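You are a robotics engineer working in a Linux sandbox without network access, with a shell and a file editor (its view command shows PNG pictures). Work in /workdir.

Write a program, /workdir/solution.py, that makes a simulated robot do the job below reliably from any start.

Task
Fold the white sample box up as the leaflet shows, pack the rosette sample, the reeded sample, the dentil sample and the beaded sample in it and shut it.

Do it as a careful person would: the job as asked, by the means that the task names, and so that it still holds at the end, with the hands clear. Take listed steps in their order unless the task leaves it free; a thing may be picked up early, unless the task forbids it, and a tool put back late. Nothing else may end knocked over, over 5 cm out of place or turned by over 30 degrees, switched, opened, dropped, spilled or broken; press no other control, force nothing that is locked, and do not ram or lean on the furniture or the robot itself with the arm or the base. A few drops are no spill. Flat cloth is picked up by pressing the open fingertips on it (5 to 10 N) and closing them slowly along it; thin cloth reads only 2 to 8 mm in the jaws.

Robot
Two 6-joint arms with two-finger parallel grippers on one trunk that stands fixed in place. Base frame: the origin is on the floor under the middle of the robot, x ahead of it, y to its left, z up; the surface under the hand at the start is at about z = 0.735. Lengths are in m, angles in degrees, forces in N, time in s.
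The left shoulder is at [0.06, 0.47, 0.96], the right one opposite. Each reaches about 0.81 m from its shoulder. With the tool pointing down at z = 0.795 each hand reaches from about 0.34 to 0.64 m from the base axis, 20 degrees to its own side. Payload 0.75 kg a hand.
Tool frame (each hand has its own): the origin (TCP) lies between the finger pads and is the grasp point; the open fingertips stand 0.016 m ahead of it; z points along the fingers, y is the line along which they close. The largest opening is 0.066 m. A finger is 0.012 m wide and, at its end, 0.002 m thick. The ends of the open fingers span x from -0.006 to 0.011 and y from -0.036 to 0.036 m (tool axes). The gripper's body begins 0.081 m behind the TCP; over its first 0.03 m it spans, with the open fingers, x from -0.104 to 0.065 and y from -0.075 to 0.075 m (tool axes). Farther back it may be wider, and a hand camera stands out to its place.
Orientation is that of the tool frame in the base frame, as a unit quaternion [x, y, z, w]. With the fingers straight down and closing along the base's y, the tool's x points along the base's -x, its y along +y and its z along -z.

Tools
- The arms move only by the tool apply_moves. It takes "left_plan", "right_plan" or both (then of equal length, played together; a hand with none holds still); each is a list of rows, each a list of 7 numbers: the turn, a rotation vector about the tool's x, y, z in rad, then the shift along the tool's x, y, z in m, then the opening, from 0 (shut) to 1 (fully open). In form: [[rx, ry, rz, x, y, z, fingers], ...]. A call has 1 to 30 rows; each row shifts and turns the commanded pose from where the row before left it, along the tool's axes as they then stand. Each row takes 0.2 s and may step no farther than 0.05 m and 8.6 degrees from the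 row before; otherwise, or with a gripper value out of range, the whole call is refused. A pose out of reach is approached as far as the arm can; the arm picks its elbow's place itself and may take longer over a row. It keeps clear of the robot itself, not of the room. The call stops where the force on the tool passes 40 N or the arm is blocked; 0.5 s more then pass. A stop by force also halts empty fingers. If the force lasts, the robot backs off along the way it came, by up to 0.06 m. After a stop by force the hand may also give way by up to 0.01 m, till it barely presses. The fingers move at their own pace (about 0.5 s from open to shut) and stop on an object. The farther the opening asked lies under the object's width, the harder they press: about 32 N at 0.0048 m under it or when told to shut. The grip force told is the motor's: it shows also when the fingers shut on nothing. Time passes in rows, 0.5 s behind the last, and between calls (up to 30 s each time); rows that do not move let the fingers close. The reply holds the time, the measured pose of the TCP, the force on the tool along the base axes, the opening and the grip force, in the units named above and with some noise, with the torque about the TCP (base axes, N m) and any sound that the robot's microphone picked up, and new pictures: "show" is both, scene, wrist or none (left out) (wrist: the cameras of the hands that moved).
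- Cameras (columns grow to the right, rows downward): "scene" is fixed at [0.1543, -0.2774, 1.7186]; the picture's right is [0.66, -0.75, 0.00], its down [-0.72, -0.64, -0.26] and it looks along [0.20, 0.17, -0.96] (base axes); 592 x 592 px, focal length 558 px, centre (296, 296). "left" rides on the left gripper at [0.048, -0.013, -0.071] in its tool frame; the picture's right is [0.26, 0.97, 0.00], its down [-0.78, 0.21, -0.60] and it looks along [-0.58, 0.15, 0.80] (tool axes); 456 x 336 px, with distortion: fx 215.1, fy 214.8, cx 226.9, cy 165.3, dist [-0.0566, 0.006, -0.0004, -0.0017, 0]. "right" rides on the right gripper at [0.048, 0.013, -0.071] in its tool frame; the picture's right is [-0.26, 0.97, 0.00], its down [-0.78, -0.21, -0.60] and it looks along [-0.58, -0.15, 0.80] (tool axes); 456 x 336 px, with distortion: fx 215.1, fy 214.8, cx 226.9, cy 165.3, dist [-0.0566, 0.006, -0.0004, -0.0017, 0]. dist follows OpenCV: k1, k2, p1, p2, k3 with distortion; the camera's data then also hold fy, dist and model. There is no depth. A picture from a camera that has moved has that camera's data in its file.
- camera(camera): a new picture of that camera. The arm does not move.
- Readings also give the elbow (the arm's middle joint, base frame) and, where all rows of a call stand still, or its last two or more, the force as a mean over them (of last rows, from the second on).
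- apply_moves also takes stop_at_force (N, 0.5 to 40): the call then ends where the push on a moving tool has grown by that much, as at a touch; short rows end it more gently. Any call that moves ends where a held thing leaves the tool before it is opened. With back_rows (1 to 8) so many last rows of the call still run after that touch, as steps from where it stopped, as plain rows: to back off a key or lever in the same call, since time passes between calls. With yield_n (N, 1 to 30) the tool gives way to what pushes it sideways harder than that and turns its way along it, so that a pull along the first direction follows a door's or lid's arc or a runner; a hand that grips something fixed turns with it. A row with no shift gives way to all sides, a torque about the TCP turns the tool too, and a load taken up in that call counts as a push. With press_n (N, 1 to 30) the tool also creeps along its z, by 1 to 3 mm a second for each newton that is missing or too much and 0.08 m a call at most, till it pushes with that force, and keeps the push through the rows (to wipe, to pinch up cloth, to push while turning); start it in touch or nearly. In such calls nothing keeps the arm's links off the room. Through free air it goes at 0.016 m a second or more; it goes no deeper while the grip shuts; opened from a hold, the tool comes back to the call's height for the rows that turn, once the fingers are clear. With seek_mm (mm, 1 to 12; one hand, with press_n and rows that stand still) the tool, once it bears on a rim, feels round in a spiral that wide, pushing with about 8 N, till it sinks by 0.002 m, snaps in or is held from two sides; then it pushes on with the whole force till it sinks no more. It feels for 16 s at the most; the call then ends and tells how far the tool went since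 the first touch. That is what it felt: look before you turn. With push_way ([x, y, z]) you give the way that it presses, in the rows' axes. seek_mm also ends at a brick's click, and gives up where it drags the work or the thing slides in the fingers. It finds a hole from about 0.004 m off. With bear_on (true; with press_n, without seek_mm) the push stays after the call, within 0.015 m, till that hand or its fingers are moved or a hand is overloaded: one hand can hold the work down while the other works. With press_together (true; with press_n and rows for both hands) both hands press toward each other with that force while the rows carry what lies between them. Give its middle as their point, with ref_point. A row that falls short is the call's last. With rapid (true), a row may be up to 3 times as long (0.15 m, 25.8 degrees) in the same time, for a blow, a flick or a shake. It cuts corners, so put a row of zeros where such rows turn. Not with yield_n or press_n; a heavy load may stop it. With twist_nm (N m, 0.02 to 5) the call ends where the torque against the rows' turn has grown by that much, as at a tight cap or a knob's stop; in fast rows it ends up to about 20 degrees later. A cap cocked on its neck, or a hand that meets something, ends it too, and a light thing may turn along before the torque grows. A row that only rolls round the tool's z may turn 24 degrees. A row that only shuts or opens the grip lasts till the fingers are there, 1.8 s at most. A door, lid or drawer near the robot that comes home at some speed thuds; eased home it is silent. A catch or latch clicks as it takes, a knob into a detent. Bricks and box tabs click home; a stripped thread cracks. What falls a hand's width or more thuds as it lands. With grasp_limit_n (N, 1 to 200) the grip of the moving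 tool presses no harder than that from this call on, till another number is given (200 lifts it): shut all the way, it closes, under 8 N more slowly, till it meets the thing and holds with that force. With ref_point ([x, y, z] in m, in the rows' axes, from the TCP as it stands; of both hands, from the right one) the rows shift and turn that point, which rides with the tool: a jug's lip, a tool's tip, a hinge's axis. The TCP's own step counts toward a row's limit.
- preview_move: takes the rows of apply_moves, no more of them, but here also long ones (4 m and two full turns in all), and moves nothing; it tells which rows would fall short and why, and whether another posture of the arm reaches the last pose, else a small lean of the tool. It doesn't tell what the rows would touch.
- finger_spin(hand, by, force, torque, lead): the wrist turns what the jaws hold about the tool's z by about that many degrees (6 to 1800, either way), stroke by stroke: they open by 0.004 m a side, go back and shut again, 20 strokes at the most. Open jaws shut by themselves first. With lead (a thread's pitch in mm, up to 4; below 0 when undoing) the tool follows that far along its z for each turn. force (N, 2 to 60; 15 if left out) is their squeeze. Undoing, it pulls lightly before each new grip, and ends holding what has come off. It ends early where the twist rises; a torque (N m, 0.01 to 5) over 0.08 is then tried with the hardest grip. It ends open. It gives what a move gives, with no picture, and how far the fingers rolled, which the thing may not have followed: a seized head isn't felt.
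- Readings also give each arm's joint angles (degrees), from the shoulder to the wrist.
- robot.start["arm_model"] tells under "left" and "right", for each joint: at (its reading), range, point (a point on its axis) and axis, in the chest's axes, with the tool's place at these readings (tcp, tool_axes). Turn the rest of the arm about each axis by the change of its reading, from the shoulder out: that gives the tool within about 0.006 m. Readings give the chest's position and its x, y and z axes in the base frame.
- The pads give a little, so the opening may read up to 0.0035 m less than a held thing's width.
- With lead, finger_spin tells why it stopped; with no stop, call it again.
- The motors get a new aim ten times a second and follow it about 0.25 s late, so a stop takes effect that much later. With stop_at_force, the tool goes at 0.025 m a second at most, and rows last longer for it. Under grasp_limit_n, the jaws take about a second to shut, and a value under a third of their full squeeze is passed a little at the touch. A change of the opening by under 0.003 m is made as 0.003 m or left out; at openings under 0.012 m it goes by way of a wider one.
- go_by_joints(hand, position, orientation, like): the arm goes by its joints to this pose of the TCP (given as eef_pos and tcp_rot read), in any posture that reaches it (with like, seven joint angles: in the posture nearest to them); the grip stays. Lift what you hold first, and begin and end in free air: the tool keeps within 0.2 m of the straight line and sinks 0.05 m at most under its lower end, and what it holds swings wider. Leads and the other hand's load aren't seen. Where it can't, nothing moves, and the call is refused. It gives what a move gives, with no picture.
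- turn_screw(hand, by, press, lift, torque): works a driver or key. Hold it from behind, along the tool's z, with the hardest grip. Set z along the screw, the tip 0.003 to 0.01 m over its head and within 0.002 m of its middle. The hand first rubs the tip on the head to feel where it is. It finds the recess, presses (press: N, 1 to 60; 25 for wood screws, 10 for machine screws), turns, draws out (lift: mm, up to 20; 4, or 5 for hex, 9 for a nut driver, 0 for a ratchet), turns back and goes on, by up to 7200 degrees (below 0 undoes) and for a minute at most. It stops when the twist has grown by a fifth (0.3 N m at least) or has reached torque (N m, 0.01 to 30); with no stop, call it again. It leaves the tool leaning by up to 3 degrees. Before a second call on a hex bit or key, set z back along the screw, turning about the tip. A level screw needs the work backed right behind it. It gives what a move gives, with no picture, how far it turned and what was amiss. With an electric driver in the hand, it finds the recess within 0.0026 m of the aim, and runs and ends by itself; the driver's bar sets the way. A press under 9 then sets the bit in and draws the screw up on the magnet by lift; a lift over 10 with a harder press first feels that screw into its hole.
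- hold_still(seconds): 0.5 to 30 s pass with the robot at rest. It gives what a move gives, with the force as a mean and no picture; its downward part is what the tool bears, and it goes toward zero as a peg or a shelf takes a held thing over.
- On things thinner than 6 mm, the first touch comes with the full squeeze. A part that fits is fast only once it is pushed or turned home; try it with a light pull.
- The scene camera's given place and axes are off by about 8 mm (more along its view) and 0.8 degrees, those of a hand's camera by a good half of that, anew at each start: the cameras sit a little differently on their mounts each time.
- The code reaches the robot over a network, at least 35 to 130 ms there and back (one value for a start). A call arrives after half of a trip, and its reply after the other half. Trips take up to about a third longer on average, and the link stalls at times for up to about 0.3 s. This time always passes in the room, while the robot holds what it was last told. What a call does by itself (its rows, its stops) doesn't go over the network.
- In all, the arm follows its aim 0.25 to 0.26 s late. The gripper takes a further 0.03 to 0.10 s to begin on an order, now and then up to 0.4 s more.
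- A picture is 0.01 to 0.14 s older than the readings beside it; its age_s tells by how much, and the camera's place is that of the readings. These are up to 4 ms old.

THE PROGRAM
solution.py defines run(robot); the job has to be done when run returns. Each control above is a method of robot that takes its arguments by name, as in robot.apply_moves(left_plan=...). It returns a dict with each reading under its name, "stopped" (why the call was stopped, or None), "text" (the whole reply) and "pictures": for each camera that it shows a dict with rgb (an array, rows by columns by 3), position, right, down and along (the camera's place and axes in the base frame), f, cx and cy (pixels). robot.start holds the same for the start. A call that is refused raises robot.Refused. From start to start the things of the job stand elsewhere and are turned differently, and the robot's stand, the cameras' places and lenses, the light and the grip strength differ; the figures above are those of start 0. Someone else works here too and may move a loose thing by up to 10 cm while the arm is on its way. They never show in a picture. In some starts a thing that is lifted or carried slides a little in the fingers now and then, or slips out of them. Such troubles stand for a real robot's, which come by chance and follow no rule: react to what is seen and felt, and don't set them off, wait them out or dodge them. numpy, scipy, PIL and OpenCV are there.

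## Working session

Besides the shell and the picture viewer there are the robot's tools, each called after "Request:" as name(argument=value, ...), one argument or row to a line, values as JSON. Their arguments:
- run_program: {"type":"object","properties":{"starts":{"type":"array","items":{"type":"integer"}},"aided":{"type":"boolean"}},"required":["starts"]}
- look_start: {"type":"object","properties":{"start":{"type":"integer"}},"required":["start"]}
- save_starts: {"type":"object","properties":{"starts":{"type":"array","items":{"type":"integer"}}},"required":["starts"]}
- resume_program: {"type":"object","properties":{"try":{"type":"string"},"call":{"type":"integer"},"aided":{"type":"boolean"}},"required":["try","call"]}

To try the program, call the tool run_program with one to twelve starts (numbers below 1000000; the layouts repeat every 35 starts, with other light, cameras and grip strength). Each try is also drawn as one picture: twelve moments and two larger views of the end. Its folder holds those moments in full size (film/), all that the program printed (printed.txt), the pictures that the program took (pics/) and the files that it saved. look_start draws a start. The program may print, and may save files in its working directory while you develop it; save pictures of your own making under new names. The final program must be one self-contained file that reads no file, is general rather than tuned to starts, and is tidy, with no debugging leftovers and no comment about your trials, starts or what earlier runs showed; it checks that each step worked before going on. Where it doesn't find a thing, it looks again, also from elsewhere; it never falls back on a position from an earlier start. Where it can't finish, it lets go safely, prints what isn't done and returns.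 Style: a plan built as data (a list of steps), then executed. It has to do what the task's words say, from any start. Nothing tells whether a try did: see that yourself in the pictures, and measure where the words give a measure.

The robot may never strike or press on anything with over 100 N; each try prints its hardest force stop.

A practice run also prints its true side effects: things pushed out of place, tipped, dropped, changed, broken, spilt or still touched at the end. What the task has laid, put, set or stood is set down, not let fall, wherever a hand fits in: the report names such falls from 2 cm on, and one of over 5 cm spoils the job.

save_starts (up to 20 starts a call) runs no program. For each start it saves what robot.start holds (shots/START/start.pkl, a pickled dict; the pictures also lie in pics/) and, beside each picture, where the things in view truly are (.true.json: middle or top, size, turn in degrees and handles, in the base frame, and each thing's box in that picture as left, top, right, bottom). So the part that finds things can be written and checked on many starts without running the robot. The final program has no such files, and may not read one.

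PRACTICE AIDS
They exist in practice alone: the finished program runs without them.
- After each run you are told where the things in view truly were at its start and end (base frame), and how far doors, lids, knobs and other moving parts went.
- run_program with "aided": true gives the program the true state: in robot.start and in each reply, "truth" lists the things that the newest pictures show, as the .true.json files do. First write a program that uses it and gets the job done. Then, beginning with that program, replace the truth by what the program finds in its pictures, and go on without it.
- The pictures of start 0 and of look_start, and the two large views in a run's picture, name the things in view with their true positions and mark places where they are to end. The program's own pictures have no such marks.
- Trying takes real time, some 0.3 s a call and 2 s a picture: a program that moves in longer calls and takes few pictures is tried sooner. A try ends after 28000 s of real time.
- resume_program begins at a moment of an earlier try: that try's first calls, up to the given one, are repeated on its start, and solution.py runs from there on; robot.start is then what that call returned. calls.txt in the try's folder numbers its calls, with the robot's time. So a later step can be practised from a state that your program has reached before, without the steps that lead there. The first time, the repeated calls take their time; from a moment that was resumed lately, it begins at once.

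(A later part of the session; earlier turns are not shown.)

```bash
cd /workdir; cat src/f_fold.py | sed -n 331,540p; cat devrun.py
```

```text
        width, height = kind.size[1], 0.004
        slot = Way(self.box.at(*kind.slot, CARD + height), tool(self.box.yaw + 180))
        pose = self.look_for_sample(name)
        jaw = 150 if kind.rounded else 135 + wrap(2 * (pose[2] + 90 - 135)) / 2
        way = Way(np.append(pose[:2], TABLE + TRAY_FLOOR + height), tool(jaw))
        self.grip(hand, way, width + 0.02, 0.035, 20, width)
        low = way.shifted(UP * 0.026)
        near = slot.shifted(self.box.way(0, -0.14 - kind.slot[1], 0.027))
        hand.move(low, near, stride=0.03, free=True)
        self.check_grip(hand, width)
        hand.move(near.shifted(UP * 0.035), slot.shifted(UP * 0.062), free=True)
        hand.settle()
        self.check_grip(hand, width)
        hand.move(slot.shifted(UP * 0.006), stride=0.012, free=True)
        hand.settle()
        hand.move(replace(slot, rows=3), replace(slot, force=-UP * 2, rows=2))
        self.check_grip(hand, width)
        self.let_go(hand, slot, width + 0.008, 0.065)

    def behind_lid(self, wall, lid, off=0.0):
        """One finger on the lid; as that comes down, the other one opens out to stand behind the back wall."""
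        total = wall + lid
        lean = np.interp(total, [25, 50, 100, 125, 150], [66, 62, 52, 39, 38])
        tip = on_lid(wall, lid, 0.05, -CARD / 2 - off) + 0.002 * arrow(-lean) * np.clip((170 - total) / 80, 0, 1)
        behind = on_lid(wall, lid, 0)[0] + np.interp(total, [145, 151], [0.010, 0.002])
        opening = max(0, min((behind - tip[0]) / arrow(lean)[0], (total - 108) * 0.003))
        return replace(self.under_lid(tip, lean, 2, total), opening=opening, finger=-outer_finger(self.box.yaw + 90))

    def lower_lid(self):
        """Push the back wall upright by the lid, and the lid two thirds down."""
        hand, wall, lid = self.left, self.box["back wall"] - 3, self.box["lid"]

        def scoop(wall, lid, lean):
            tip = on_lid(wall, lid, 0.135, -0.0035) - 0.02 * arrow(max(wall + lid, 108 - lean))
            return self.under_lid(tip, lean, 1.5, wall + lid)

        low = wall + lid < 55
        first = replace(scoop(wall, lid, 60) if low else self.behind_lid(wall, lid, 0.006), force=np.zeros(3), rows=0)
        hand.travel(first.shifted(self.box.way(0, 0.06)), self.headroom, grasp_limit_n=200)
        hand.move(first, stride=0.012, free=True)
        hand.settle(0.002)
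        if low:
            keys = between([(wall, lid, 60), (55, lid + 3, 62)], lambda start, end: (end - start)[0] / 2)[0]
            hand.move(*(scoop(*key) for key in keys), replace(self.behind_lid(55, lid + 3), rows=6))
            wall, lid = 55, lid + 3
        upright = lid + (89 - wall) * 0.3
        keys = [(wall, lid), ((wall + 89) / 2, lid + 2), (89, upright), (89, max(62, upright + 2))]
        for part in between(keys, lambda start, end: (end - start).sum() / 2.5):
            hand.move(*(self.behind_lid(*key) for key in part), pardons=2)

    def over_front(self, height, push=0.0):
        """One finger over the front wall and the other one level with it over the lid."""
        toward = self.box.yaw - 90
        return Way(self.box.at(0, FRONT + 0.002, 0.05 + height), leaning(toward, 0), SPAN, outer_finger(toward),
                   -UP * push)

    def tuck_flap(self):
        """One finger keeps the lid's edge down while the other one folds the flap and leads it into the box."""
        hand, box = self.right, self.box
        toward = box.yaw - 90

        def astride(lid, flap):
            tip = on_flap(90, lid, flap, 0.024, -CARD / 2)
            depth = (tip - on_lid(90, lid, 0, -CARD / 2)) @ arrow(180 + lid)
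            return Way(box.at(0, *tip), leaning(toward, np.degrees(np.arcsin(depth / SPAN)) + lid - 90), SPAN,
                       outer_finger(toward), box.way(0, *arrow(lid - 90)) * np.interp(flap, [55, 90], [0, 3]), 1)

        over = astride(67, 42).shifted(box.way(0, *arrow(67)) * 0.045, rows=0)
        hand.move(hand.aimed().backed(0.06), over.shifted(box.way(0, -0.08)), over, free=True)
        hand.settle(0.002)
        hand.move(replace(astride(67, 42), rows=10))
        hand.settle(0.0015)
        for part in between([(67, 42), (68, 103), (78, 100)], lambda start, end: 14):
            hand.move(*(astride(*key) for key in part), pardons=2)
        hand.move(replace(self.over_front(0.024), rows=8), pardons=2)

    def press_lid(self):
        """Press the lid down till the other finger meets the front wall, and hold it while its creases set."""
        hand = self.right
        hand.settle(0.002)
        hand.move(replace(self.over_front(0, 3), rows=14), pardons=2)
        self.rig.wait(12)
        gap = hand.fingertip()[2] - self.over_front(0).point[2]
        hand.move(replace(self.over_front(0.04), rows=4), pardons=2)
        if gap > 0.007:
            raise Trouble("the lid doesn't go right down")

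    def shut(self):
        """The right hand keeps the box from sliding while the left one lowers the lid; then they swap parts."""
        left, right = self.left, self.right
        right.park(self.headroom)
        if self.look_at_lid().is_shut:
            left.park()
            right.travel(self.over_front(0.028))
            self.press_lid()
        else:
            self.stage(FOR_LID, left)
            left.park(self.headroom)
            stop = Way(self.box.at(0, FRONT - 0.004, 0.035), leaning(self.box.yaw - 90, 45))
            right.travel(stop.backed(0.01))
            right.settle(0.002)
            right.move(replace(stop, rows=3))
            self.lower_lid()
            self.tuck_flap()
            self.press_lid()
            right.park()
            left.move(left.aimed().backed(0.04), pardons=2)
        self.park()
        self.box = self.box.folded({"back wall": 88, "lid": 92, "lid flap": 88})
        self.check_shut()

    def check_shut(self):
        self.park()
        self.rig.wait(5)
        box = self.look(self.left if self.box.y > 0.03 else self.right, 0.02, 0.05, twice=True)
        if not box.is_shut:
            self.box = box.folded({"lid flap": 52})
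            raise Trouble("the lid has sprung open")

    def push_box_away(self):
        """Push the shut box along by its front till the tray's place is free."""
        hand = self.right
        self.left.park()
        for _ in range(3):
            box = self.look(hand, 0, 0.04)
            way = self.tray_home[1] + 0.16 - box.at(0, FRONT)[1]
            if way < 0.01:
                return self.check_shut()
            start = Way(box.at(0, FRONT - 0.014, 0.02), tool(box.yaw + 180, 35, box.yaw - 90), WIDEST)
            hand.approach(start)
            hand.move(start.shifted(box.way(0, way + 0.008)), stride=0.01)
            self.box = box.placed(box.pose + box.way(0, way))
        raise Trouble("the box is in the tray's way")

    def return_tray(self):
        self.left.park()
        self.move_tray(self.tray_home)

    def recover(self):
        """Open on whatever is held, draw back along the fingers and park."""
        for hand in sorted((self.left, self.right), key=lambda hand: hand.pressing):
            with suppress(Trouble, self.rig.robot.Refused):
                if not hand.parked and not hand.pressing and 0.0008 < hand.opening < WIDEST - 0.002:
                    self.let_go(hand, hand.aimed(), min(WIDEST, hand.opening + 0.012), 0.02)
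            with suppress(Trouble, self.rig.robot.Refused):
                if hand.unsure and hand.fingertip()[2] > TABLE + self.headroom + 0.04:
                    hand.start()
                hand.park(self.headroom)


# A step names the hinges that it leaves in doubt, and how many steps to go back if it fails.
Step = namedtuple("Step", "name action arguments loose back", defaults=((), {}, 0))
TRIES = 3
ROLL = {"front wall": (0, 96), "inner wall": (0, 180)}
COVER = {"back wall": (0, 90), "lid flap": (-24, 96)}
SHUT = {"back wall": (0, 96), "lid": (0, 96)}

PLAN = [
    Step("find the blank and calibrate the arms", Job.survey),
    Step("draw the tray aside", Job.clear_bench),
    Step("lay the blank between the arms", Job.lay_blank),
    *(Step(f"start the {SIDES[sign]} side", Job.start_side, (sign,), {f"{SIDES[sign]} side": (0, 96)})
      for sign in (-1, 1)),
    *(Step(f"fold up the {SIDES[sign]} side", Job.fold_side, (sign,), {f"{SIDES[sign]} side": (0, 96)})
      for sign in (-1, 1)),
    *(Step(f"fold in the {SIDES[sign]} {name} ear", Job.fold_ear, (sign, end), {f"{SIDES[sign]} {name} ear": (-24, 24)})
      for name, end in (("front", -1), ("back", 1)) for sign in (1, -1)),
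    Step("start the front wall", Job.start_front, loose={"inner wall": (0, 96)}),
    Step("loosen the front wall's creases", Job.break_front, loose={"inner wall": (0, 96)}, back=1),
    Step("stand the front wall up", Job.lift_front, loose=ROLL),
    Step("roll the front wall over", Job.roll_front, loose=ROLL, back=1),
    Step("lock the front wall's tabs", Job.lock_front, loose=ROLL, back=2),
    Step("get at the lid's edge", Job.start_flap, loose=COVER),
    Step("raise the back wall", Job.raise_back, loose=COVER, back=1),
    *(Step(f"fold the {SIDES[sign]} wing", Job.fold_wing, (sign,), {**COVER, f"{SIDES[sign]} lid wing": (0, 105)})
      for sign in (1, -1)),
    Step("fold the lid's flap", Job.fold_flap, loose=COVER),
    *(Step(f"pack the {name} sample", Job.pack, (name,)) for name in SAMPLES),
    Step("shut the box", Job.shut, loose=SHUT),
    Step("make room for the tray", Job.push_box_away, loose=SHUT, back=1),
    Step("put the tray back", Job.return_tray),
]


def attempt(job, step):
    job.loose = step.loose
    try:
        step.action(job, *step.arguments)
        return True
    except (Trouble, job.rig.robot.Refused) as trouble:
        print(f"{step.name}: {trouble}")
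        job.recover()
        return False


def run(robot):
    job, number, failures = Job(robot), 0, Counter()
    while number < len(PLAN) and failures[number] < TRIES:
        if attempt(job, PLAN[number]):
            number += 1
        else:
            failures[number] += 1
            number -= PLAN[number].back if failures[number] < TRIES else 0
    job.park()
    if number < len(PLAN):
        print("Not done:", "; ".join(step.name for step in PLAN[number:]))
    else:
        print("The box is folded, packed and shut.")
"dev wrapper: logs, saves views and state, resumes"
import sys,os,glob,pickle,traceback,time,importlib.util,shutil,numpy as np
np.set_printoptions(precision=1,suppress=True,linewidth=200)
def load():
    shutil.copy('/workdir/main.py','main_used.py')
    sp=importlib.util.spec_from_file_location('main','main_used.py'); M=importlib.util.module_from_spec(sp); sys.modules['main']=M; sp.loader.exec_module(M); return M
class Proxy:
    def __init__(s,r): s._r=r; s.start=r.start; s.Refused=r.Refused; s.n=0; s.T={}; s.fresh=set(); s.job=None; s.f=open('log.txt','w'); s.jf=open('joints.pkl','wb'); s.upd(r.start); s.last=''; s.t=r.start.get('time_s',0)
    def upd(s,o):
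        s.fresh=set()
        for t in o.get('truth',[]): n=t['name'].replace('white sample box','').strip() or 'box'; s.T[n]=t; s.fresh.add(n)
    def log(s,*a): print(*a,file=s.f,flush=True)
    def truth(s):
        ab=lambda n:''.join(w[0] for w in n.split()); b=s.T.get('box')
        if not b: return ''
        now={ab(n):round(t['now']) for n,t in s.T.items() if 'now' in t}; now['@']=f"{b['centre'][0]:.3f},{b['centre'][1]:.3f},{b['yaw']:.0f}"+(f",t{b['tilt']}" if b['tilt'] else '')
        for n,t in s.T.items():
            if 'sample' in n: now[n[:3] if n[0]!='s' else 'tray']=f"{t['centre'][0]:.3f},{t['centre'][1]:.3f},{t['centre'][2]:.3f},{t['yaw']:.0f}"+(f",t{t['tilt']}" if t['tilt'] else '')
        old=s.last or {}; s.last=now
        return ' '.join(f'{k}={v}' for k,v in now.items() if old.get(k,0)!=v)
    def __getattr__(s,name):
        def call(**kw):
            o=getattr(s._r,name)(**kw); s.n+=1; s.upd(o); s.t=o.get('time_s',s.t)
            if name!='camera':
                fr=[f for f in traceback.extract_stack() if f.filename.endswith('main_used.py') and f.name not in('play','move','attempt','run','wait')]
                txt=f"{s.n} {'>'.join(f.name for f in fr[-3:])}:{fr[-1].lineno if fr else ''}"
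                if s.job:
                    rig=s.job.rig; keep=rig.reply; rig.reply=o
                    for h in(rig.left,rig.right):
                        if h.side+'_plan' in kw: txt+=f" {h.side[0].upper()} e{(h.fingertip()-h.fingertip(h.aim))*1e3} F{np.round(h.reading('contact_force')).astype(int)} op{h.opening*1e3:.1f}/{h.reading('finger_force'):.0f}"
                    pickle.dump((s.n,[f.name for f in fr],[dict(side=h.side,moved=h.side+'_plan' in kw,aim=h.aim,drift=h.drift,sent=h.sent,q=h.joints(),force=h.force,F=h.reading('contact_force'),tip=h.tip) for h in(rig.left,rig.right)]),s.jf); s.jf.flush()
                    rig.reply=keep
                s.log(txt,'|',s.truth(),*(['STOP',o['stopped'][:110]] if o.get('stopped') else []),*[l[:260] for l in o['text'].split('\n') if 'heard' in l or 'short' in l])
            return o
        return call
def unpickle(M,f):
    class H(tuple):
        def __new__(c,*a): return M.Hold(*(a[:3]+a[4:] if len(a)==6 else a))
    class U(pickle.Unpickler):
        def find_class(s,m,n): return H if n=='Hold' else super().find_class(m,n)
    return U(open(f,'rb')).load()
def go(robot,cheat=False,until=None,skip=0,tweak=None,tries=3):
    M=load(); P=Proxy(robot); os.makedirs('views',exist_ok=True); os.makedirs('state',exist_ok=True); first=0
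    k=os.path.basename(os.getcwd()).split('start')[1].split('_')[0]
    if robot.start.get('time_s',0)>0:
        c=[f for f in sorted(glob.glob(f'/workdir/runs/*_start{k}/state/*.pkl')) if abs(float(f.split('_')[-1][:-4])-robot.start['time_s'])<2]; c.sort(key=lambda f:-round(abs(float(f.split('_')[-1][:-4])-robot.start['time_s']),1)); P.log(robot.start['time_s'],c)
        first,P.n,P.T,job=unpickle(M,c[-1]); job.rig.robot=P; P.log('restored',c[-1]); first+=skip
        for a,v in vars(M.Job(type('R',(),{'start':pickle.load(open(f'/workdir/shots/0/start.pkl','rb'))}))).items(): vars(job).setdefault(a,v)
    else: job=M.Job(P)
    P.job=job
    for h in(job.left,job.right): h.sent=M.Command(*h.sent[:2],h.order)
    if first>15 and not job.locked: job.locked=set(M.LOCKED); job.box=job.box.folded(M.LOCKED)
    a=job.box.angles
    if 'wall top' in a: a['inner wall']+=a.pop('wall top')
    def truebox(b):
        t=P.T['box']; g=getattr(job,'gauge',np.zeros(3)); return M.Box(*(np.r_[t['centre'][:2],t['yaw']]+g),{**b.angles,**{n:x['now']+(P.T.get('wall top',{'now':0})['now'] if n=='inner wall' else 0) for n,x in P.T.items() if 'now' in x}})
    pic=M.Bench.picture; V=M.View.__init__
    def init(s,picture,hand=None): V(s,picture,hand); s.raw=picture
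    M.View.__init__=init
    def dump(view,kind,*more):
        h=view.hand; pickle.dump((view.raw,h and (h.side,view.joints,h.true,h.mount),P.T,P.fresh,*more),open(f'views/{P.n:04d}_{kind}.pkl','wb'))
    rb=M.Bench.read_box
    def read_box(s,views):
        doubtful=s.loose if len(views)>1 else {}; dump(views[-1],'box',(s.box.pose,s.box.angles),doubtful,[(v.raw,(v.hand.side,v.joints,v.hand.true,v.hand.mount)) for v in views[:-1]]); fit=rb(s,views); b=fit.box
        txt=f"  SEE {P.n} n{fit.matched} a{fit.agreement:.2f} {b.x:.3f},{b.y:.3f},{b.yaw:.1f} "+' '.join(f'{n}={b[n]:.0f}' for n in doubtful)
        if 'box' in P.T:
            t=truebox(b); e=np.r_[(b.pose-t.pose)[:2]*1e3,M.wrap(b.yaw-t.yaw),[b[n]-t[n] for n in doubtful]]; txt+=f' err{e}'
            if np.abs(e).max()>5 or fit.matched<60 or fit.agreement<.65:
                txt+=' BAD'
                if cheat: fit=fit._replace(box=M.Box(*t.pose,{**s.box.angles,**{n:t[n] for n in doubtful}}),matched=200,agreement=1)
        P.log(txt); return fit
    M.Bench.read_box=read_box
    ft,fs=M.find_tray,M.find_sample
    def find_tray(view,*a):
        dump(view,'tray',a); p,sc=ft(view,*a); t=P.T.get('sample tray'); P.log(f'  TRAY {P.n} {p*[1e3,1e3,1]} s{sc:.2f}',t and (p[:2]-t['centre'][:2])*1e3); return p,sc
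    def find_sample(view,name,*a):
        dump(view,name,a); p,sc=fs(view,name,*a); t=P.T.get(name+' sample'); P.log(f'  {name} {P.n} {p*[1e3,1e3,1]} s{sc:.2f}',t and ((p[:2]-t['centre'][:2])*1e3,round(M.wrap(2*(p[2]-t['yaw']))/2))); return p,sc
    M.find_tray,M.find_sample=find_tray,find_sample
    ca=M.Bench.calibrate
    def calibrate(s,n):
        try: ca(s,n)
        finally:
            c=s.calibration
            if c.shots:
                if 'box' in P.T: s.gauge=s.box.pose-np.r_[P.T['box']['centre'][:2],P.T['box']['yaw']]; s.gauge[2]=M.wrap(s.gauge[2]); P.log('  gauge',s.gauge*[1e3,1e3,1])
                P.log('  CAL',c.solve()[1].round(),s.box.pose*[1e3,1e3,1])
                for h,e in zip(c.hands,c.errors.reshape(2,18)*c.SPREAD): P.log('  ',h.side,np.degrees(e[:6]),'foot',e[6:9]*1e3,np.degrees(e[9:11]),'cam',h.mount[:3]*1e3,np.degrees(h.mount[3:]),'sag',np.degrees(h.sag).round(2).tolist())
    M.Bench.calibrate=calibrate
    if tweak: tweak(M,job,P)
    t0=time.time()
    i=first; fails=M.Counter()
    while i<(until or len(M.PLAN)):
        step=M.PLAN[i]
        rig=job.rig; keep=rig.reply; rig.robot=None; rig.reply={a:b for a,b in keep.items() if a not in('pictures','truth')}
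        shots=job.calibration.shots
        if i>2: job.calibration.shots=[]
        for sh in job.calibration.shots:
            for a in('colour','card','wood','raw','edges','normals','trees'): vars(sh[0]).pop(a,None)
        pickle.dump((i,P.n,P.T,job),open(f'state/{i:02d}_{P.n}_{P.t:.1f}.pkl','wb')); rig.robot=P; rig.reply=keep
        P.log(f'== {i} {step.name} call {P.n} t{P.t:.0f} real{time.time()-t0:.0f}')
        if M.attempt(job,step): i+=1; continue
        fails[i]+=1; P.log('TROUBLE')
        if fails[i]>=tries: print('FAILED',i,step.name); P.log('FAILED'); return
        i-=step.back
    if until is None: job.park(); print('done')
    else:
        rig=job.rig; rig.robot=None; rig.reply={a:b for a,b in rig.reply.items() if a not in('pictures','truth')}; job.calibration.shots=[]
        pickle.dump((until,P.n,P.T,job),open(f'state/{until:02d}_{P.n}_{P.t:.1f}.pkl','wb'))
    P.log(f'== end call {P.n} t{P.t:.0f} real{time.time()-t0:.0f}')
```

```bash
cd /workdir; cat src/b_box.py src/c_vision.py
```

```text
# -------------------------------------------------------------------------------- the things

TRAY, TRAY_FLOOR = np.array([0.21, 0.20, 0.012]), 0.004
BLOCK, DISC = np.array([0.056, 0.036, 0.018]), np.array([0.044, 0.044, 0.017])

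# A tint is the log of green over red and of blue over red, against the table's. A slot is a place (u, v).
Sample = namedtuple("Sample", "size rounded tint slot")
SAMPLES = {
    "rosette": Sample(DISC, True, (0.23, 0.58), (0.020, -0.029)),
    "reeded": Sample(BLOCK, False, (-0.05, 0.22), (-0.005, 0.029)),
    "dentil": Sample(BLOCK, False, (0.05, -0.17), (0.047, 0.029)),
    "beaded": Sample(BLOCK, False, (0.28, 0.72), (-0.046, -0.024)),
}

SIDE, EAR, FRONT, BACK, LID, WING, FLAP = 0.0916, 0.068, -0.0715, 0.0717, 0.1184, 0.087, 0.252
FOLD, INNER = -0.1187, -0.1252      # the two hinges along the top of the front wall
SIDES = {1: "right", -1: "left"}

Panel = namedtuple("Panel", "parent outward hinge outline")


def cut_blank():
    """The panels of the flat blank: which way and how far out each hinge lies, and the outline."""
    def whole(*half):
        return np.vstack([half, np.array(half)[::-1] * [-1, 1]])

    panels = {
        "base": Panel(None, None, None, whole((0.0917, -0.0725), (0.0917, 0.0727))),
        "front wall": Panel("base", (0, -1), -FRONT, whole((0.0917, -0.1197), (0.0917, -0.0705))),
        "wall top": Panel("front wall", (0, -1), -FOLD, whole((0.0888, -0.1264), (0.0888, -0.1175))),
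        "inner wall": Panel("wall top", (0, -1), -INNER, whole(
            (0.0332, -0.1707), (0.0342, -0.1737), (0.067, -0.1737), (0.068, -0.1707), (0.0863, -0.1707),
            (0.0888, -0.124))),
        "back wall": Panel("base", (0, 1), BACK, whole((0.0917, 0.0707), (0.0917, 0.1192))),
        "lid": Panel("back wall", (0, 1), LID, whole((0.0879, 0.1172), (0.0879, 0.253))),
        "lid flap": Panel("lid", (0, 1), FLAP, whole((0.0825, 0.251), (0.0712, 0.2911))),
    }
    for sign, side in SIDES.items():
        def half(*corners):
            return (np.array(corners) * [sign, 1])[::sign]

        panels[f"{side} side"] = Panel("base", (sign, 0), SIDE, half(
            (0.0905, -0.069), (0.1388, -0.069), (0.1388, 0.069), (0.0905, 0.069)))
        panels[f"{side} front ear"] = Panel(f"{side} side", (0, -1), EAR, half(
            (0.0949, -0.067), (0.0949, -0.1283), (0.1269, -0.1283), (0.137, -0.108), (0.137, -0.067)))
        panels[f"{side} back ear"] = Panel(f"{side} side", (0, 1), EAR, half(
            (0.0949, 0.067), (0.137, 0.067), (0.137, 0.103), (0.1269, 0.1231), (0.0949, 0.1231)))
        panels[f"{side} lid wing"] = Panel("lid", (sign, 0), WING, half(
            (0.086, 0.1247), (0.0955, 0.1272), (0.1031, 0.1322), (0.1105, 0.1406), (0.1172, 0.1507),
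            (0.1263, 0.1679), (0.1263, 0.2307), (0.086, 0.2462)))
    return panels


def dotted(outline, gap=0.003):
    """Points along an outline, each with the way that the outline runs there."""
    points, ways = [], []
    for start, end in zip(outline, np.roll(outline, -1, axis=0)):
        length = np.linalg.norm(end - start)
        count = int(np.ceil(length / gap))
        points.append(start + np.outer((np.arange(count) + 0.5) / count, end - start))
        ways.append(np.tile((end - start) / length, (count, 1)))
    return np.vstack(points), np.vstack(ways)


PANELS = cut_blank()
DOTS = [dotted(panel.outline) for panel in PANELS.values()]
RIM, RIM_WAY = (np.vstack(part) for part in zip(*DOTS))
RIM_PANEL = np.concatenate([np.full(len(points), i) for i, (points, _) in enumerate(DOTS)])
SHADED_BY_LID = np.array([name == "base" or name.endswith(("side", "ear", "wing")) for name in PANELS])[RIM_PANEL]


def share_of_top(curl):
    """The two creases along the front wall's top bend together; this much of it falls to the first."""
    return np.interp(curl, [18, 120, 180], [0, 45, 90])


@dataclass(frozen=True)
class Box:
    """Where the box stands and how far each hinge is folded; the inner wall's angle is to the front wall."""
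    x: float = 0.0
    y: float = 0.0
    yaw: float = 0.0
    angles: dict = field(default_factory=dict)

    def __getitem__(self, hinge):
        return self.angles.get(hinge, 0.0)

    def folded(self, angles):
        return replace(self, angles={**self.angles, **angles})

    def placed(self, pose):
        return Box(*pose, self.angles)

    @property
    def pose(self):
        return np.array([self.x, self.y, self.yaw])

    @property
    def is_shut(self):
        return self["back wall"] > 80 and self["back wall"] + self["lid"] > 165

    def way(self, u, v, z=0.0):
        """A direction of the box's frame, in the base frame."""
        return yawed(self.yaw) @ [u, v, z]

    def at(self, u, v, z=0.0):
        return np.array([self.x, self.y, TABLE]) + self.way(u, v, z)

    def frames(self):
        """For each panel the turn and shift that take its middle plane from the blank to its place."""
        frames = {"base": (yawed(self.yaw), self.at(0, 0, CARD / 2))}
        top = share_of_top(self["inner wall"])
        bent = self.folded({"wall top": top, "inner wall": self["inner wall"] - top})
        for name, panel in list(PANELS.items())[1:]:
            (turn, shift), outward = frames[panel.parent], np.append(panel.outward, 0)
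            own = spin((outward[1], -outward[0], 0), np.radians(bent[name]))
            frames[name] = turn @ own, shift + turn @ (outward - own @ outward) * panel.hinge
        return frames

    def rim(self, eye):
        """Points round each panel as an eye sees it, the way that the rim runs there, and which panels
        show an outer face that no light from above reaches."""
        turns, shifts = (np.array(part) for part in zip(*self.frames().values()))
        facing = np.sign(((eye - shifts) * turns[:, :, 2]).sum(axis=1))
        normals = turns[:, :, 2] * facing[:, None]
        points, ways = (np.einsum("nij,nj->ni", turns[RIM_PANEL, :, :2], flat) for flat in (RIM, RIM_WAY))
        points, ways = points + shifts[RIM_PANEL], ways * facing[RIM_PANEL, None]
        outward = np.cross(ways, normals[RIM_PANEL])
        lit_edge = (outward[:, 2] > 0.5) & ((outward * (eye - points)).sum(axis=1) > 0)
        points = points + normals[RIM_PANEL] * np.where(lit_edge, -CARD / 2, CARD / 2)[:, None]
        if self["back wall"] + self["lid"] > 160:
            points[SHADED_BY_LID] = self.at(0, 0, 0.045)
        return points, ways, (facing < 0) & (normals[:, 2] < 0.3)


# ------------------------------------------------------------------------------------ vision

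def sample(image, pixels):
    """Values of an image at the nearest pixels; 0 outside it."""
    x, y = np.rint(pixels).astype(int).T
    inside = (x >= 0) & (y >= 0) & (x < image.shape[1]) & (y < image.shape[0])
    return (image[y * inside, x * inside].T * inside).T


@dataclass(frozen=True)
class Camera:
    place: np.ndarray
    axes: np.ndarray            # columns: right, down, along
    focal: np.ndarray
    centre: np.ndarray
    size: tuple                 # rows, columns
    dist: tuple = (0.0,) * 5

    def nudged(self, change):
        """Shifted and turned a little, in the base frame's axes."""
        return replace(self, place=self.place + change[:3], axes=turned(change[3:6]) @ self.axes)

    def project(self, points):
        local = (points - self.place) @ self.axes
        x, y = np.clip(local[..., :2] / np.maximum(local[..., 2:], 0.001), -3, 3).T
        k1, k2, p1, p2, k3 = self.dist
        r = np.minimum(x * x + y * y, 4)
        swell = 1 + r * (k1 + r * (k2 + r * k3))
        return np.array([x * swell + 2 * p1 * x * y + p2 * (r + 2 * x * x),
                         y * swell + p1 * (r + 2 * y * y) + 2 * p2 * x * y]).T * self.focal + self.centre

    def cover(self, box):
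        """Masks of what the box covers, and of what its unlit faces do."""
        points, _, unlit = box.rim(self.place)
        pixels, masks = np.rint(self.project(points) * 16).astype(np.int32), np.zeros((2, *self.size), np.uint8)
        for panel, dark in enumerate(unlit):
            for mask in masks[:1 + dark]:
                cv2.fillPoly(mask, [pixels[RIM_PANEL == panel]], 1, shift=4)
        return masks.view(bool)

    def silhouette(self, box):
        """Which rim points stand against the background, their pixels and their outward normals.
        Unlit faces take the table's colour, so their outline is left out."""
        (points, ways, unlit), (covered, dark) = box.rim(self.place), self.cover(box)
        pixels = self.project(points)
        along = self.project(points + ways * 0.001) - pixels
        normals = along[:, ::-1] * [-1, 1] / (np.linalg.norm(along, axis=1, keepdims=True) + 1e-9)
        clear = sample(~covered, pixels + 2 * normals) & sample(~covered, pixels + 4 * normals)
        chosen = np.nonzero(clear & ~unlit[RIM_PANEL] & ~sample(dark, pixels - normals))[0]
        return chosen, pixels[chosen], normals[chosen]


class View:
    """A picture, with its pixels told apart as card or wood."""

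    def __init__(self, picture, hand=None):
        rgb = cv2.GaussianBlur(np.asarray(picture["rgb"], np.float32), (0, 0), 0.8) + 2
        self.hand = hand
        self.told = Camera(np.array(picture["position"]),
                           Rotation.from_matrix(np.array([picture[k] for k in ("right", "down", "along")]).T).as_matrix(),
                           np.array([picture["f"], picture.get("fy", picture["f"])]),
                           np.array([picture["cx"], picture["cy"]]) - 0.5,
                           rgb.shape[:2], tuple(picture.get("dist", Camera.dist)))
        self.joints = hand and hand.joints()
        self.colour = np.float32(rgb / self.wood_colour(rgb))
        red, _, blue = np.moveaxis(self.colour, 2, 0)
        paleness = np.log(blue / red)
        sheen = self.local_mean(paleness, (np.abs(paleness) < 0.32) & (red > 0.3))
        self.card = (paleness > np.maximum(0.25, sheen + 0.18)) & (blue > 0.6)
        self.wood = (np.abs(paleness - sheen) < 0.16) & (red > 0.3)
        self.edges, self.normals = self.find_edges(blue - red)
        self.trees = {}

    @staticmethod
    def wood_colour(rgb):
        """The table is the broad warm thing in every picture."""
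        pixels = rgb[::3, ::3].reshape(-1, 3)
        pixels = pixels[pixels[:, 0] > 0.45 * np.percentile(pixels[:, 0], 90)]
        ratio = pixels[:, 2] / pixels[:, 0]
        return np.median(pixels[ratio < np.percentile(ratio, 15) * 1.2], axis=0)

    @staticmethod
    def local_mean(values, mask):
        total, count = (cv2.GaussianBlur(np.float32(part), (0, 0), 20) for part in (values * mask, mask))
        return total / (count + 0.03)

    def find_edges(self, pale):
        """Points where card meets wood, finer than a pixel, with their normals toward the wood."""
        slope = np.dstack([cv2.Sobel(pale, cv2.CV_32F, *order) / 8 for order in ((1, 0), (0, 1))])
        steep = np.linalg.norm(slope, axis=2)
        y, x = np.nonzero(steep[3:-3, 3:-3] > 0.04) + np.array([[3], [3]])
        points, normals = np.column_stack([x, y]), -slope[y, x] / steep[y, x, None]
        before, here, after = (ndimage.map_coordinates(steep, (points + d * normals).T[::-1], order=1)
                               for d in (-1, 0, 1))
        points = points + normals * (0.5 * (before - after) / np.minimum(before - 2 * here + after, -1e-6))[:, None]
        keep = ((here >= before) & (here > after) & sample(self.card, points - 2 * normals)
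                & (sample(self.wood, points + 2.5 * normals) | sample(self.wood, points + 4 * normals)))
        return points[keep], normals[keep]

    def nearest_edges(self, pixels, normals, weight):
        """For each pixel the nearest edge point that faces much the same way, and how far off it is."""
        if weight not in self.trees:
            self.trees[weight] = cKDTree(np.hstack([self.edges, self.normals * weight]))
        gaps, nearest = self.trees[weight].query(np.hstack([pixels, normals * weight]))
        return gaps, np.vstack([self.edges, [0, 0]])[nearest]

    def calibrated(self, true_arm, mount):
        """The camera's true place, given the true arm and the camera's own error on its mount."""
        (read, read_axes), (true, true_axes) = (arm.forward(self.joints)[:2] for arm in (self.hand.arm, true_arm))
        turn = true_axes @ read_axes.T
        camera = replace(self.told, place=true + turn @ (self.told.place - read), axes=turn @ self.told.axes)
        return camera.nudged(np.append(true_axes @ mount[:3], true_axes @ mount[3:]))

    @property
    def camera(self):
        return self.calibrated(self.hand.true, self.hand.mount) if self.hand else self.told


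def against_wood(view, inside):
    """A vote for an outline that has a mask within it and wood round it."""
    return lambda inner, outer: (sample(inside, inner) & sample(view.wood, outer)) - 0.7 * sample(view.wood, inner)


def search(view, vote, points, outward, middle, spans, strides):
    """The pose on a grid at which an outline gets the best votes, and its score."""
    xs, ys, yaws = (m + np.arange(-span, span + stride / 2, stride)
                    for m, span, stride in zip(middle, (spans[0], *spans), (strides[0], *strides)))
    grid, camera, scores = np.array([(x, y, 0) for x in xs for y in ys]), view.camera, []
    for yaw in yaws:
        inner, outer = (camera.project((grid[:, None] + (points + d * outward) @ yawed(yaw).T).reshape(-1, 3))
                        for d in (-1, 1))
        scores.append(vote(inner, outer).reshape(len(grid), -1).mean(axis=1))
    scores = np.array(scores)
    turns, cells = np.nonzero(scores >= scores.max() - 0.02)
    poses, best = np.column_stack([grid[cells, :2], yaws[turns]]), scores[turns, cells].argmax()
    close = (np.abs(poses - poses[best]) < 4.5 * np.array([strides[0], *strides])).all(axis=1)
    return poses[close].mean(axis=0), scores.max()


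def search_box(view, box, spans, strides):
    """Look for the box, folded as it is, round where it was."""
    above = Camera(5 * UP, np.diag([1.0, -1, -1]), np.full(2, 2000.0), np.full(2, 200.0), (400, 400))
    model = box.placed((0, 0, 0))
    chosen, _, normals = above.silhouette(model)
    pick = np.linspace(0, len(chosen) - 1, 90).astype(int)
    outward = np.column_stack([normals[pick] * [1, -1], np.zeros(len(pick))]) * max(0.006, strides[0])
    pose, score = search(view, against_wood(view, view.card), model.rim(above.place)[0][chosen[pick]], outward,
                         box.pose, spans, strides)
    return box.placed(pose), score


def search_shape(view, vote, size, rounded, middle, span, stride):
    """Look for the top of a block or a disc, first coarsely, then finely."""
    if rounded:
        outward = np.array([heading(a) for a in range(0, 360, 10)])
        points = outward * size[0] / 2
    else:
        corners = np.array([(1, -1), (1, 1), (-1, 1), (-1, -1)]) * size[:2] / 2
        points, ways = (np.pad(part, ((0, 0), (0, 1))) for part in dotted(corners, size[0] / 12))
        points, outward = points - ways * (points * ways).sum(axis=1, keepdims=True) * 0.25, np.cross(ways, UP)
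    points = points + UP * (TABLE + size[2])
    pose, _ = search(view, vote, points, outward * stride, (*middle[:2], 0),
                     (span, 0 if rounded else 90), (stride, 10))
    return search(view, vote, points, outward * stride * 0.45, pose,
                  (1.4 * stride, 0 if rounded else 12), (stride / 5, 1.5))


def find_tray(view, middle, span):
    dark = (view.colour[..., 0] < 0.9) & ~view.wood
    return search_shape(view, against_wood(view, dark), TRAY, False, middle, span, 0.012)


def find_sample(view, name, middle, span):
    """A sample has its own tint, and is brighter than what lies round it or else tinted otherwise."""
    kind = SAMPLES[name]
    red, green, blue = np.moveaxis(np.log(cv2.medianBlur(view.colour, 5)), 2, 0)
    off_tint = np.hypot((green - red - kind.tint[0]) / 0.09, (blue - red - kind.tint[1]) / 0.2)
    brightness = np.maximum(red, green)
    likeness, likely = brightness - 0.4 * np.minimum(off_tint, 3), (off_tint < 1.5) & (brightness > -0.8)

    def vote(inner, outer):
        return sample(likely, inner) * np.tanh((sample(likeness, inner) - sample(likeness, outer)) / 0.35)

    return search_shape(view, vote, kind.size + UP * TRAY_FLOOR, kind.rounded, middle, span, 0.006)


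Fit = namedtuple("Fit", "box camera information matched agreement")


def fit_box(views, box, hinges=(), camera_slack=(0.0004, 0.002), box_slack=(0.02, 5.0), reach=8.0):
    """Pull the box's silhouette onto the pictures' edges: its pose, some hinges and the camera give way."""
    slack = np.repeat([*camera_slack, *box_slack, 5.0], [3, 3, 2, 1, len(hinges)])
    told, state = [view.camera for view in views], np.zeros(len(slack))

    def unpack(state):
        change = state * slack
        angles = {name: box[name] + angle for name, angle in zip(hinges, change[9:])}
        return [camera.nudged(change) for camera in told], box.placed(box.pose + change[6:9]).folded(angles)

    def misses(state):
        cameras, moved = unpack(state)
        return np.concatenate([((camera.project(moved.rim(camera.place)[0][chosen]) - targets) * normals).sum(axis=1)
                               for camera, (chosen, normals, targets) in zip(cameras, pairs)])

    for within in np.geomspace(reach, 1.0, 9):
        cameras, moved = unpack(state)
        pairs = []
        for view, camera in zip(views, cameras):
            chosen, pixels, normals = camera.silhouette(moved)
            gaps, targets = view.nearest_edges(pixels, normals, 2 * within + 3)
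            near = gaps < 2 * within + 1
            pairs.append((chosen[near], normals[near], targets[near]))
        miss = misses(state)
        if len(miss) < 20:
            return Fit(box, told[0], None, 0, 0.0)
        jacobian = np.column_stack([(misses(state + step) - miss) / 0.001 for step in np.eye(len(state)) * 0.001])
        weighted = jacobian.T / (2 * (miss ** 2 + (within / 2) ** 2)) / 4
        information = weighted @ jacobian
        state = state - np.linalg.solve(information + np.eye(len(state)), weighted @ miss + state)
    cameras, moved = unpack(state)
    matched, wrong = int((np.abs(miss) < 1).sum()), 1
    for view, camera in zip(views, cameras):
        _, pixels, normals = camera.silhouette(moved)
        inside, outside = pixels - 3 * normals, pixels + 3 * normals
        wrong += (sample(view.wood, inside) & sample(camera.cover(moved)[0], pixels - 5 * normals)
                  | sample(view.card, inside) & sample(view.card, outside)).sum()
    return Fit(moved, cameras[0], information / np.outer(slack, slack), matched, matched / (matched + wrong))


def scan_hinges(views, box, ranges, stride):
    """The box with those angles of some hinges whose silhouette the pictures bear out best."""
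    cameras = [view.camera for view in views]

    def support(candidate):
        total = 0
        for view, camera in zip(views, cameras):
            gaps = view.nearest_edges(*camera.silhouette(candidate)[1:], 5)[0]
            covered, dark = camera.cover(candidate)
            total += np.maximum(0, 1 - gaps / 5).sum() + 0.2 * (
                np.count_nonzero(covered & ~dark & view.card) + 0.7 * np.count_nonzero(dark & view.card)
                - np.count_nonzero(covered & ~dark & view.wood))
        return total

    grid = product(*(np.arange(low, high + 1, stride) for low, high in ranges.values()))
    best = max((box.folded(dict(zip(ranges, angles))) for angles in grid), key=support)
    return best if support(best) > support(box) + 4 else box
```

```bash
cd /workdir; cat t18.py | head -40; cat ed.py; cat mock2.py | head -80
```

```text
from dv import *
import re
ims=[]
for k in(1,5,14,20,27):
    L=open(f'runs/045_start{k}/log.txt').read(); n=int(re.search(r'== 24 .* call (\d+)',L)[1])+3
    v,T,fresh,more=loadview(f'runs/045_start{k}/views/{n:04d}_box.pkl'); b=T['box']['centre']
    out=f'{k}'
    for name in M.SAMPLES:
        p,s=M.find_sample(v,name,np.array(b),.1); t=T[name+' sample']; out+=f' | {name} s{s:.2f} {((p[:2]-t["centre"][:2])*1e3).round()} {M.wrap(2*(p[2]-t["yaw"]))/2:.0f}'
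    print(out); c=v.camera.project(np.array([b]))[0].astype(int); ims.append(cv2.resize(cv2.getRectSubPix(rgb(v),(180,180),tuple(map(float,c))),None,fx=2,fy=2,interpolation=cv2.INTER_CUBIC))
mosaic(ims,5)
def sub(f,a,b,n=1):
    f='/workdir/src/'+f.removesuffix('.py')+'.py' if '/' not in f else f
    s=open(f).read(); assert s.count(a)>=1,('missing',f,a[:60]); assert n==0 or s.count(a)==n,('many',s.count(a),a[:60]); open(f,'w').write(s.replace(a,b))
def cut(f,a,z,b):
    "replace from a up to (not including) z"
    f='/workdir/src/'+f.removesuffix('.py')+'.py' if '/' not in f else f
    s=open(f).read(); i=s.index(a); j=s.index(z,i+1); open(f,'w').write(s[:i]+b+s[j:])
import sys,pickle,json,traceback,numpy as np
from scipy.spatial import cKDTree
import main as M
from dv import truth0
from mock import BODY,FING,NF
from kin import Arm,qof,R
def cloud(arm,q,op):
    p,Rm=arm.fk(q); F=FING+[0,op/2,0]; return p+np.vstack([F,F*[1,-1,1],BODY])@Rm.T
class Mock:
    class Refused(Exception): pass
    def __init__(s,k):
        s.start=pickle.load(open(f'/workdir/shots/{k}/start.pkl','rb')); s.o=dict(s.start); s.arm={h:Arm(s.start,h) for h in('left','right')}
        s.q={h:qof(s.start,h) for h in s.arm}; s.cloud={h:cloud(s.arm[h],s.q[h],.066) for h in s.arm}; s.n=0; s.t=0; s.pics=0; s.seen=set()
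        s.o['stopped']=None; s.o['text']=''
    def apply_moves(s,**kw):
        s.o=dict(s.o); s.n+=1; worst={}; plans={h:kw[h+'_plan'] for h in s.arm if kw.get(h+'_plan')}; P={h:s.arm[h].fk(s.q[h]) for h in plans}
        N=len(list(plans.values())[0]); assert N<=30; s.t+=.2*N+.5
        for i in range(N):
            for h,rows in plans.items():
                r=rows[i]; assert np.linalg.norm(r[3:6])<=.05 and np.linalg.norm(r[:3])<=np.radians(8.6) and 0<=r[6]<=1
                p,Rm=P[h]; P[h]=p,Rm=p+Rm@r[3:6],Rm@R.from_rotvec(r[:3]).as_matrix(); s.q[h],e=s.arm[h].ik(p,Rm,s.q[h])
                s.cloud[h]=C=cloud(s.arm[h],s.q[h],r[6]*.066); other=s.cloud['left' if h=='right' else 'right']
                d={'slab':np.maximum(C[:,0]-.18,C[:,2]-.833).min(),'table':C[NF:,2].min()-.735,'hands':cKDTree(other).query(C)[0].min()-.008,'leaflet':.61+.012-C[:,0].max(),
                   'limit':np.degrees(min((s.q[h]-s.arm[h].lim[:,0]).min(),(s.arm[h].lim[:,1]-s.q[h]).min()))/1e3+.006}
                if s.job.box['left side']>50: d['body-box']=cKDTree(s.job.box.rim(p)[0]).query(C[NF:])[0].min()
                if not any(w in s.name for w in('tray','pack','calibrate')):
                    rr=np.hypot(*(C[:,:2]-M.ASIDE).T); d['tray']=min(np.maximum(rr-.145,C[:,2]-.747).min(),np.maximum(rr-.095,C[:,2]-.757).min())
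                for k,v in d.items(): worst[k]=min(v,worst.get(k,1))
                s.o[h+'_eef_pos']=list(p); s.o[h+'_opening']=r[6]*.066; s.o[h+'_joint angles']=list(np.insert(np.degrees(s.q[h]),2,0)); s.o[h+'_finger_force']=10
        bad={k:round(v*1e3)-6*(k=='limit') for k,v in worst.items() if v<.012}
        if bad:
            fr=[f for f in traceback.extract_stack() if f.filename.endswith('main.py') and f.name not in('play','move','attempt','run')]
            key=(tuple(f.lineno for f in fr),tuple(bad))
            if key not in s.seen: s.seen.add(key); print(' ',s.name,list(plans),bad,[f'{f.name}:{f.lineno}' for f in fr][-3:])
        return s.o
    def go_by_joints(s,hand,like,position,**k):
        s.q[hand]=np.radians(np.delete(like,2)); s.o=dict(s.o); s.o[hand+'_joint angles']=like; s.o[hand+'_eef_pos']=position; s.cloud[hand]=cloud(s.arm[hand],s.q[hand],.066); return s.o
    def hold_still(s,seconds): s.n+=1; s.t+=seconds; return s.o
class J(M.Job):
    def picture(s,hand,way=None):
        if way: hand.travel(way,s.headroom)
        s.rig.robot.pics+=1
    def scene(s): return None
    def find_box(s): t=T['white sample box']; s.box=M.Box(*t['centre'][:2],t['yaw'])
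    def calibrate(s,n):
        for h in(s.left,s.right):
            s.park()
            for w in s.postures(h,n): s.picture(h,w)
        s.park()
    def read_box(s,views): return M.Fit(s.box,None,None,200,1)
    def lock_front(s):
        w=s.rig.wait; s.rig.wait=lambda t:(setattr(s.rig,'clicks',s.rig.clicks+2),w(t)); super().lock_front(); s.rig.wait=w
    def check_grip(s,*a): pass
def ft(view,middle,span): return (job.tray if job.tray is not None else np.r_[T['sample tray']['centre'][:2],T['sample tray']['yaw']]),1
def fs(view,name,middle,span):
    t=T[name+' sample']; return np.r_[np.array(t['centre'][:2])-T['sample tray']['centre'][:2]+job.tray[:2],t['yaw']],1
M.find_tray,M.find_sample=ft,fs; M.SLACK=M.DROOP=np.zeros(6); M.SLACK_GAIN=0; M.STIFFNESS=1e9
for k in map(int,sys.argv[1].split(',')):
    T=truth0(k); r=Mock(k); job=r.job=J(r); job.rig.clicks=2
    if 'sample tray' not in T or len([n for n in T if n.endswith('sample')])<4: T={**truth0(12),**T}
    for step in M.PLAN[:int(sys.argv[2]) if sys.argv[2:] else None]:
        r.name=step.name
        try: getattr(job,step.action.__name__)(*step.arguments)
        except M.Trouble as e: print('  TROUBLE',step.name,e,[f'{f.name}:{f.lineno}' for f in traceback.extract_tb(e.__traceback__)][1:5])
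    print(k,'calls',r.n,'pics',r.pics,'t',round(r.t))
```

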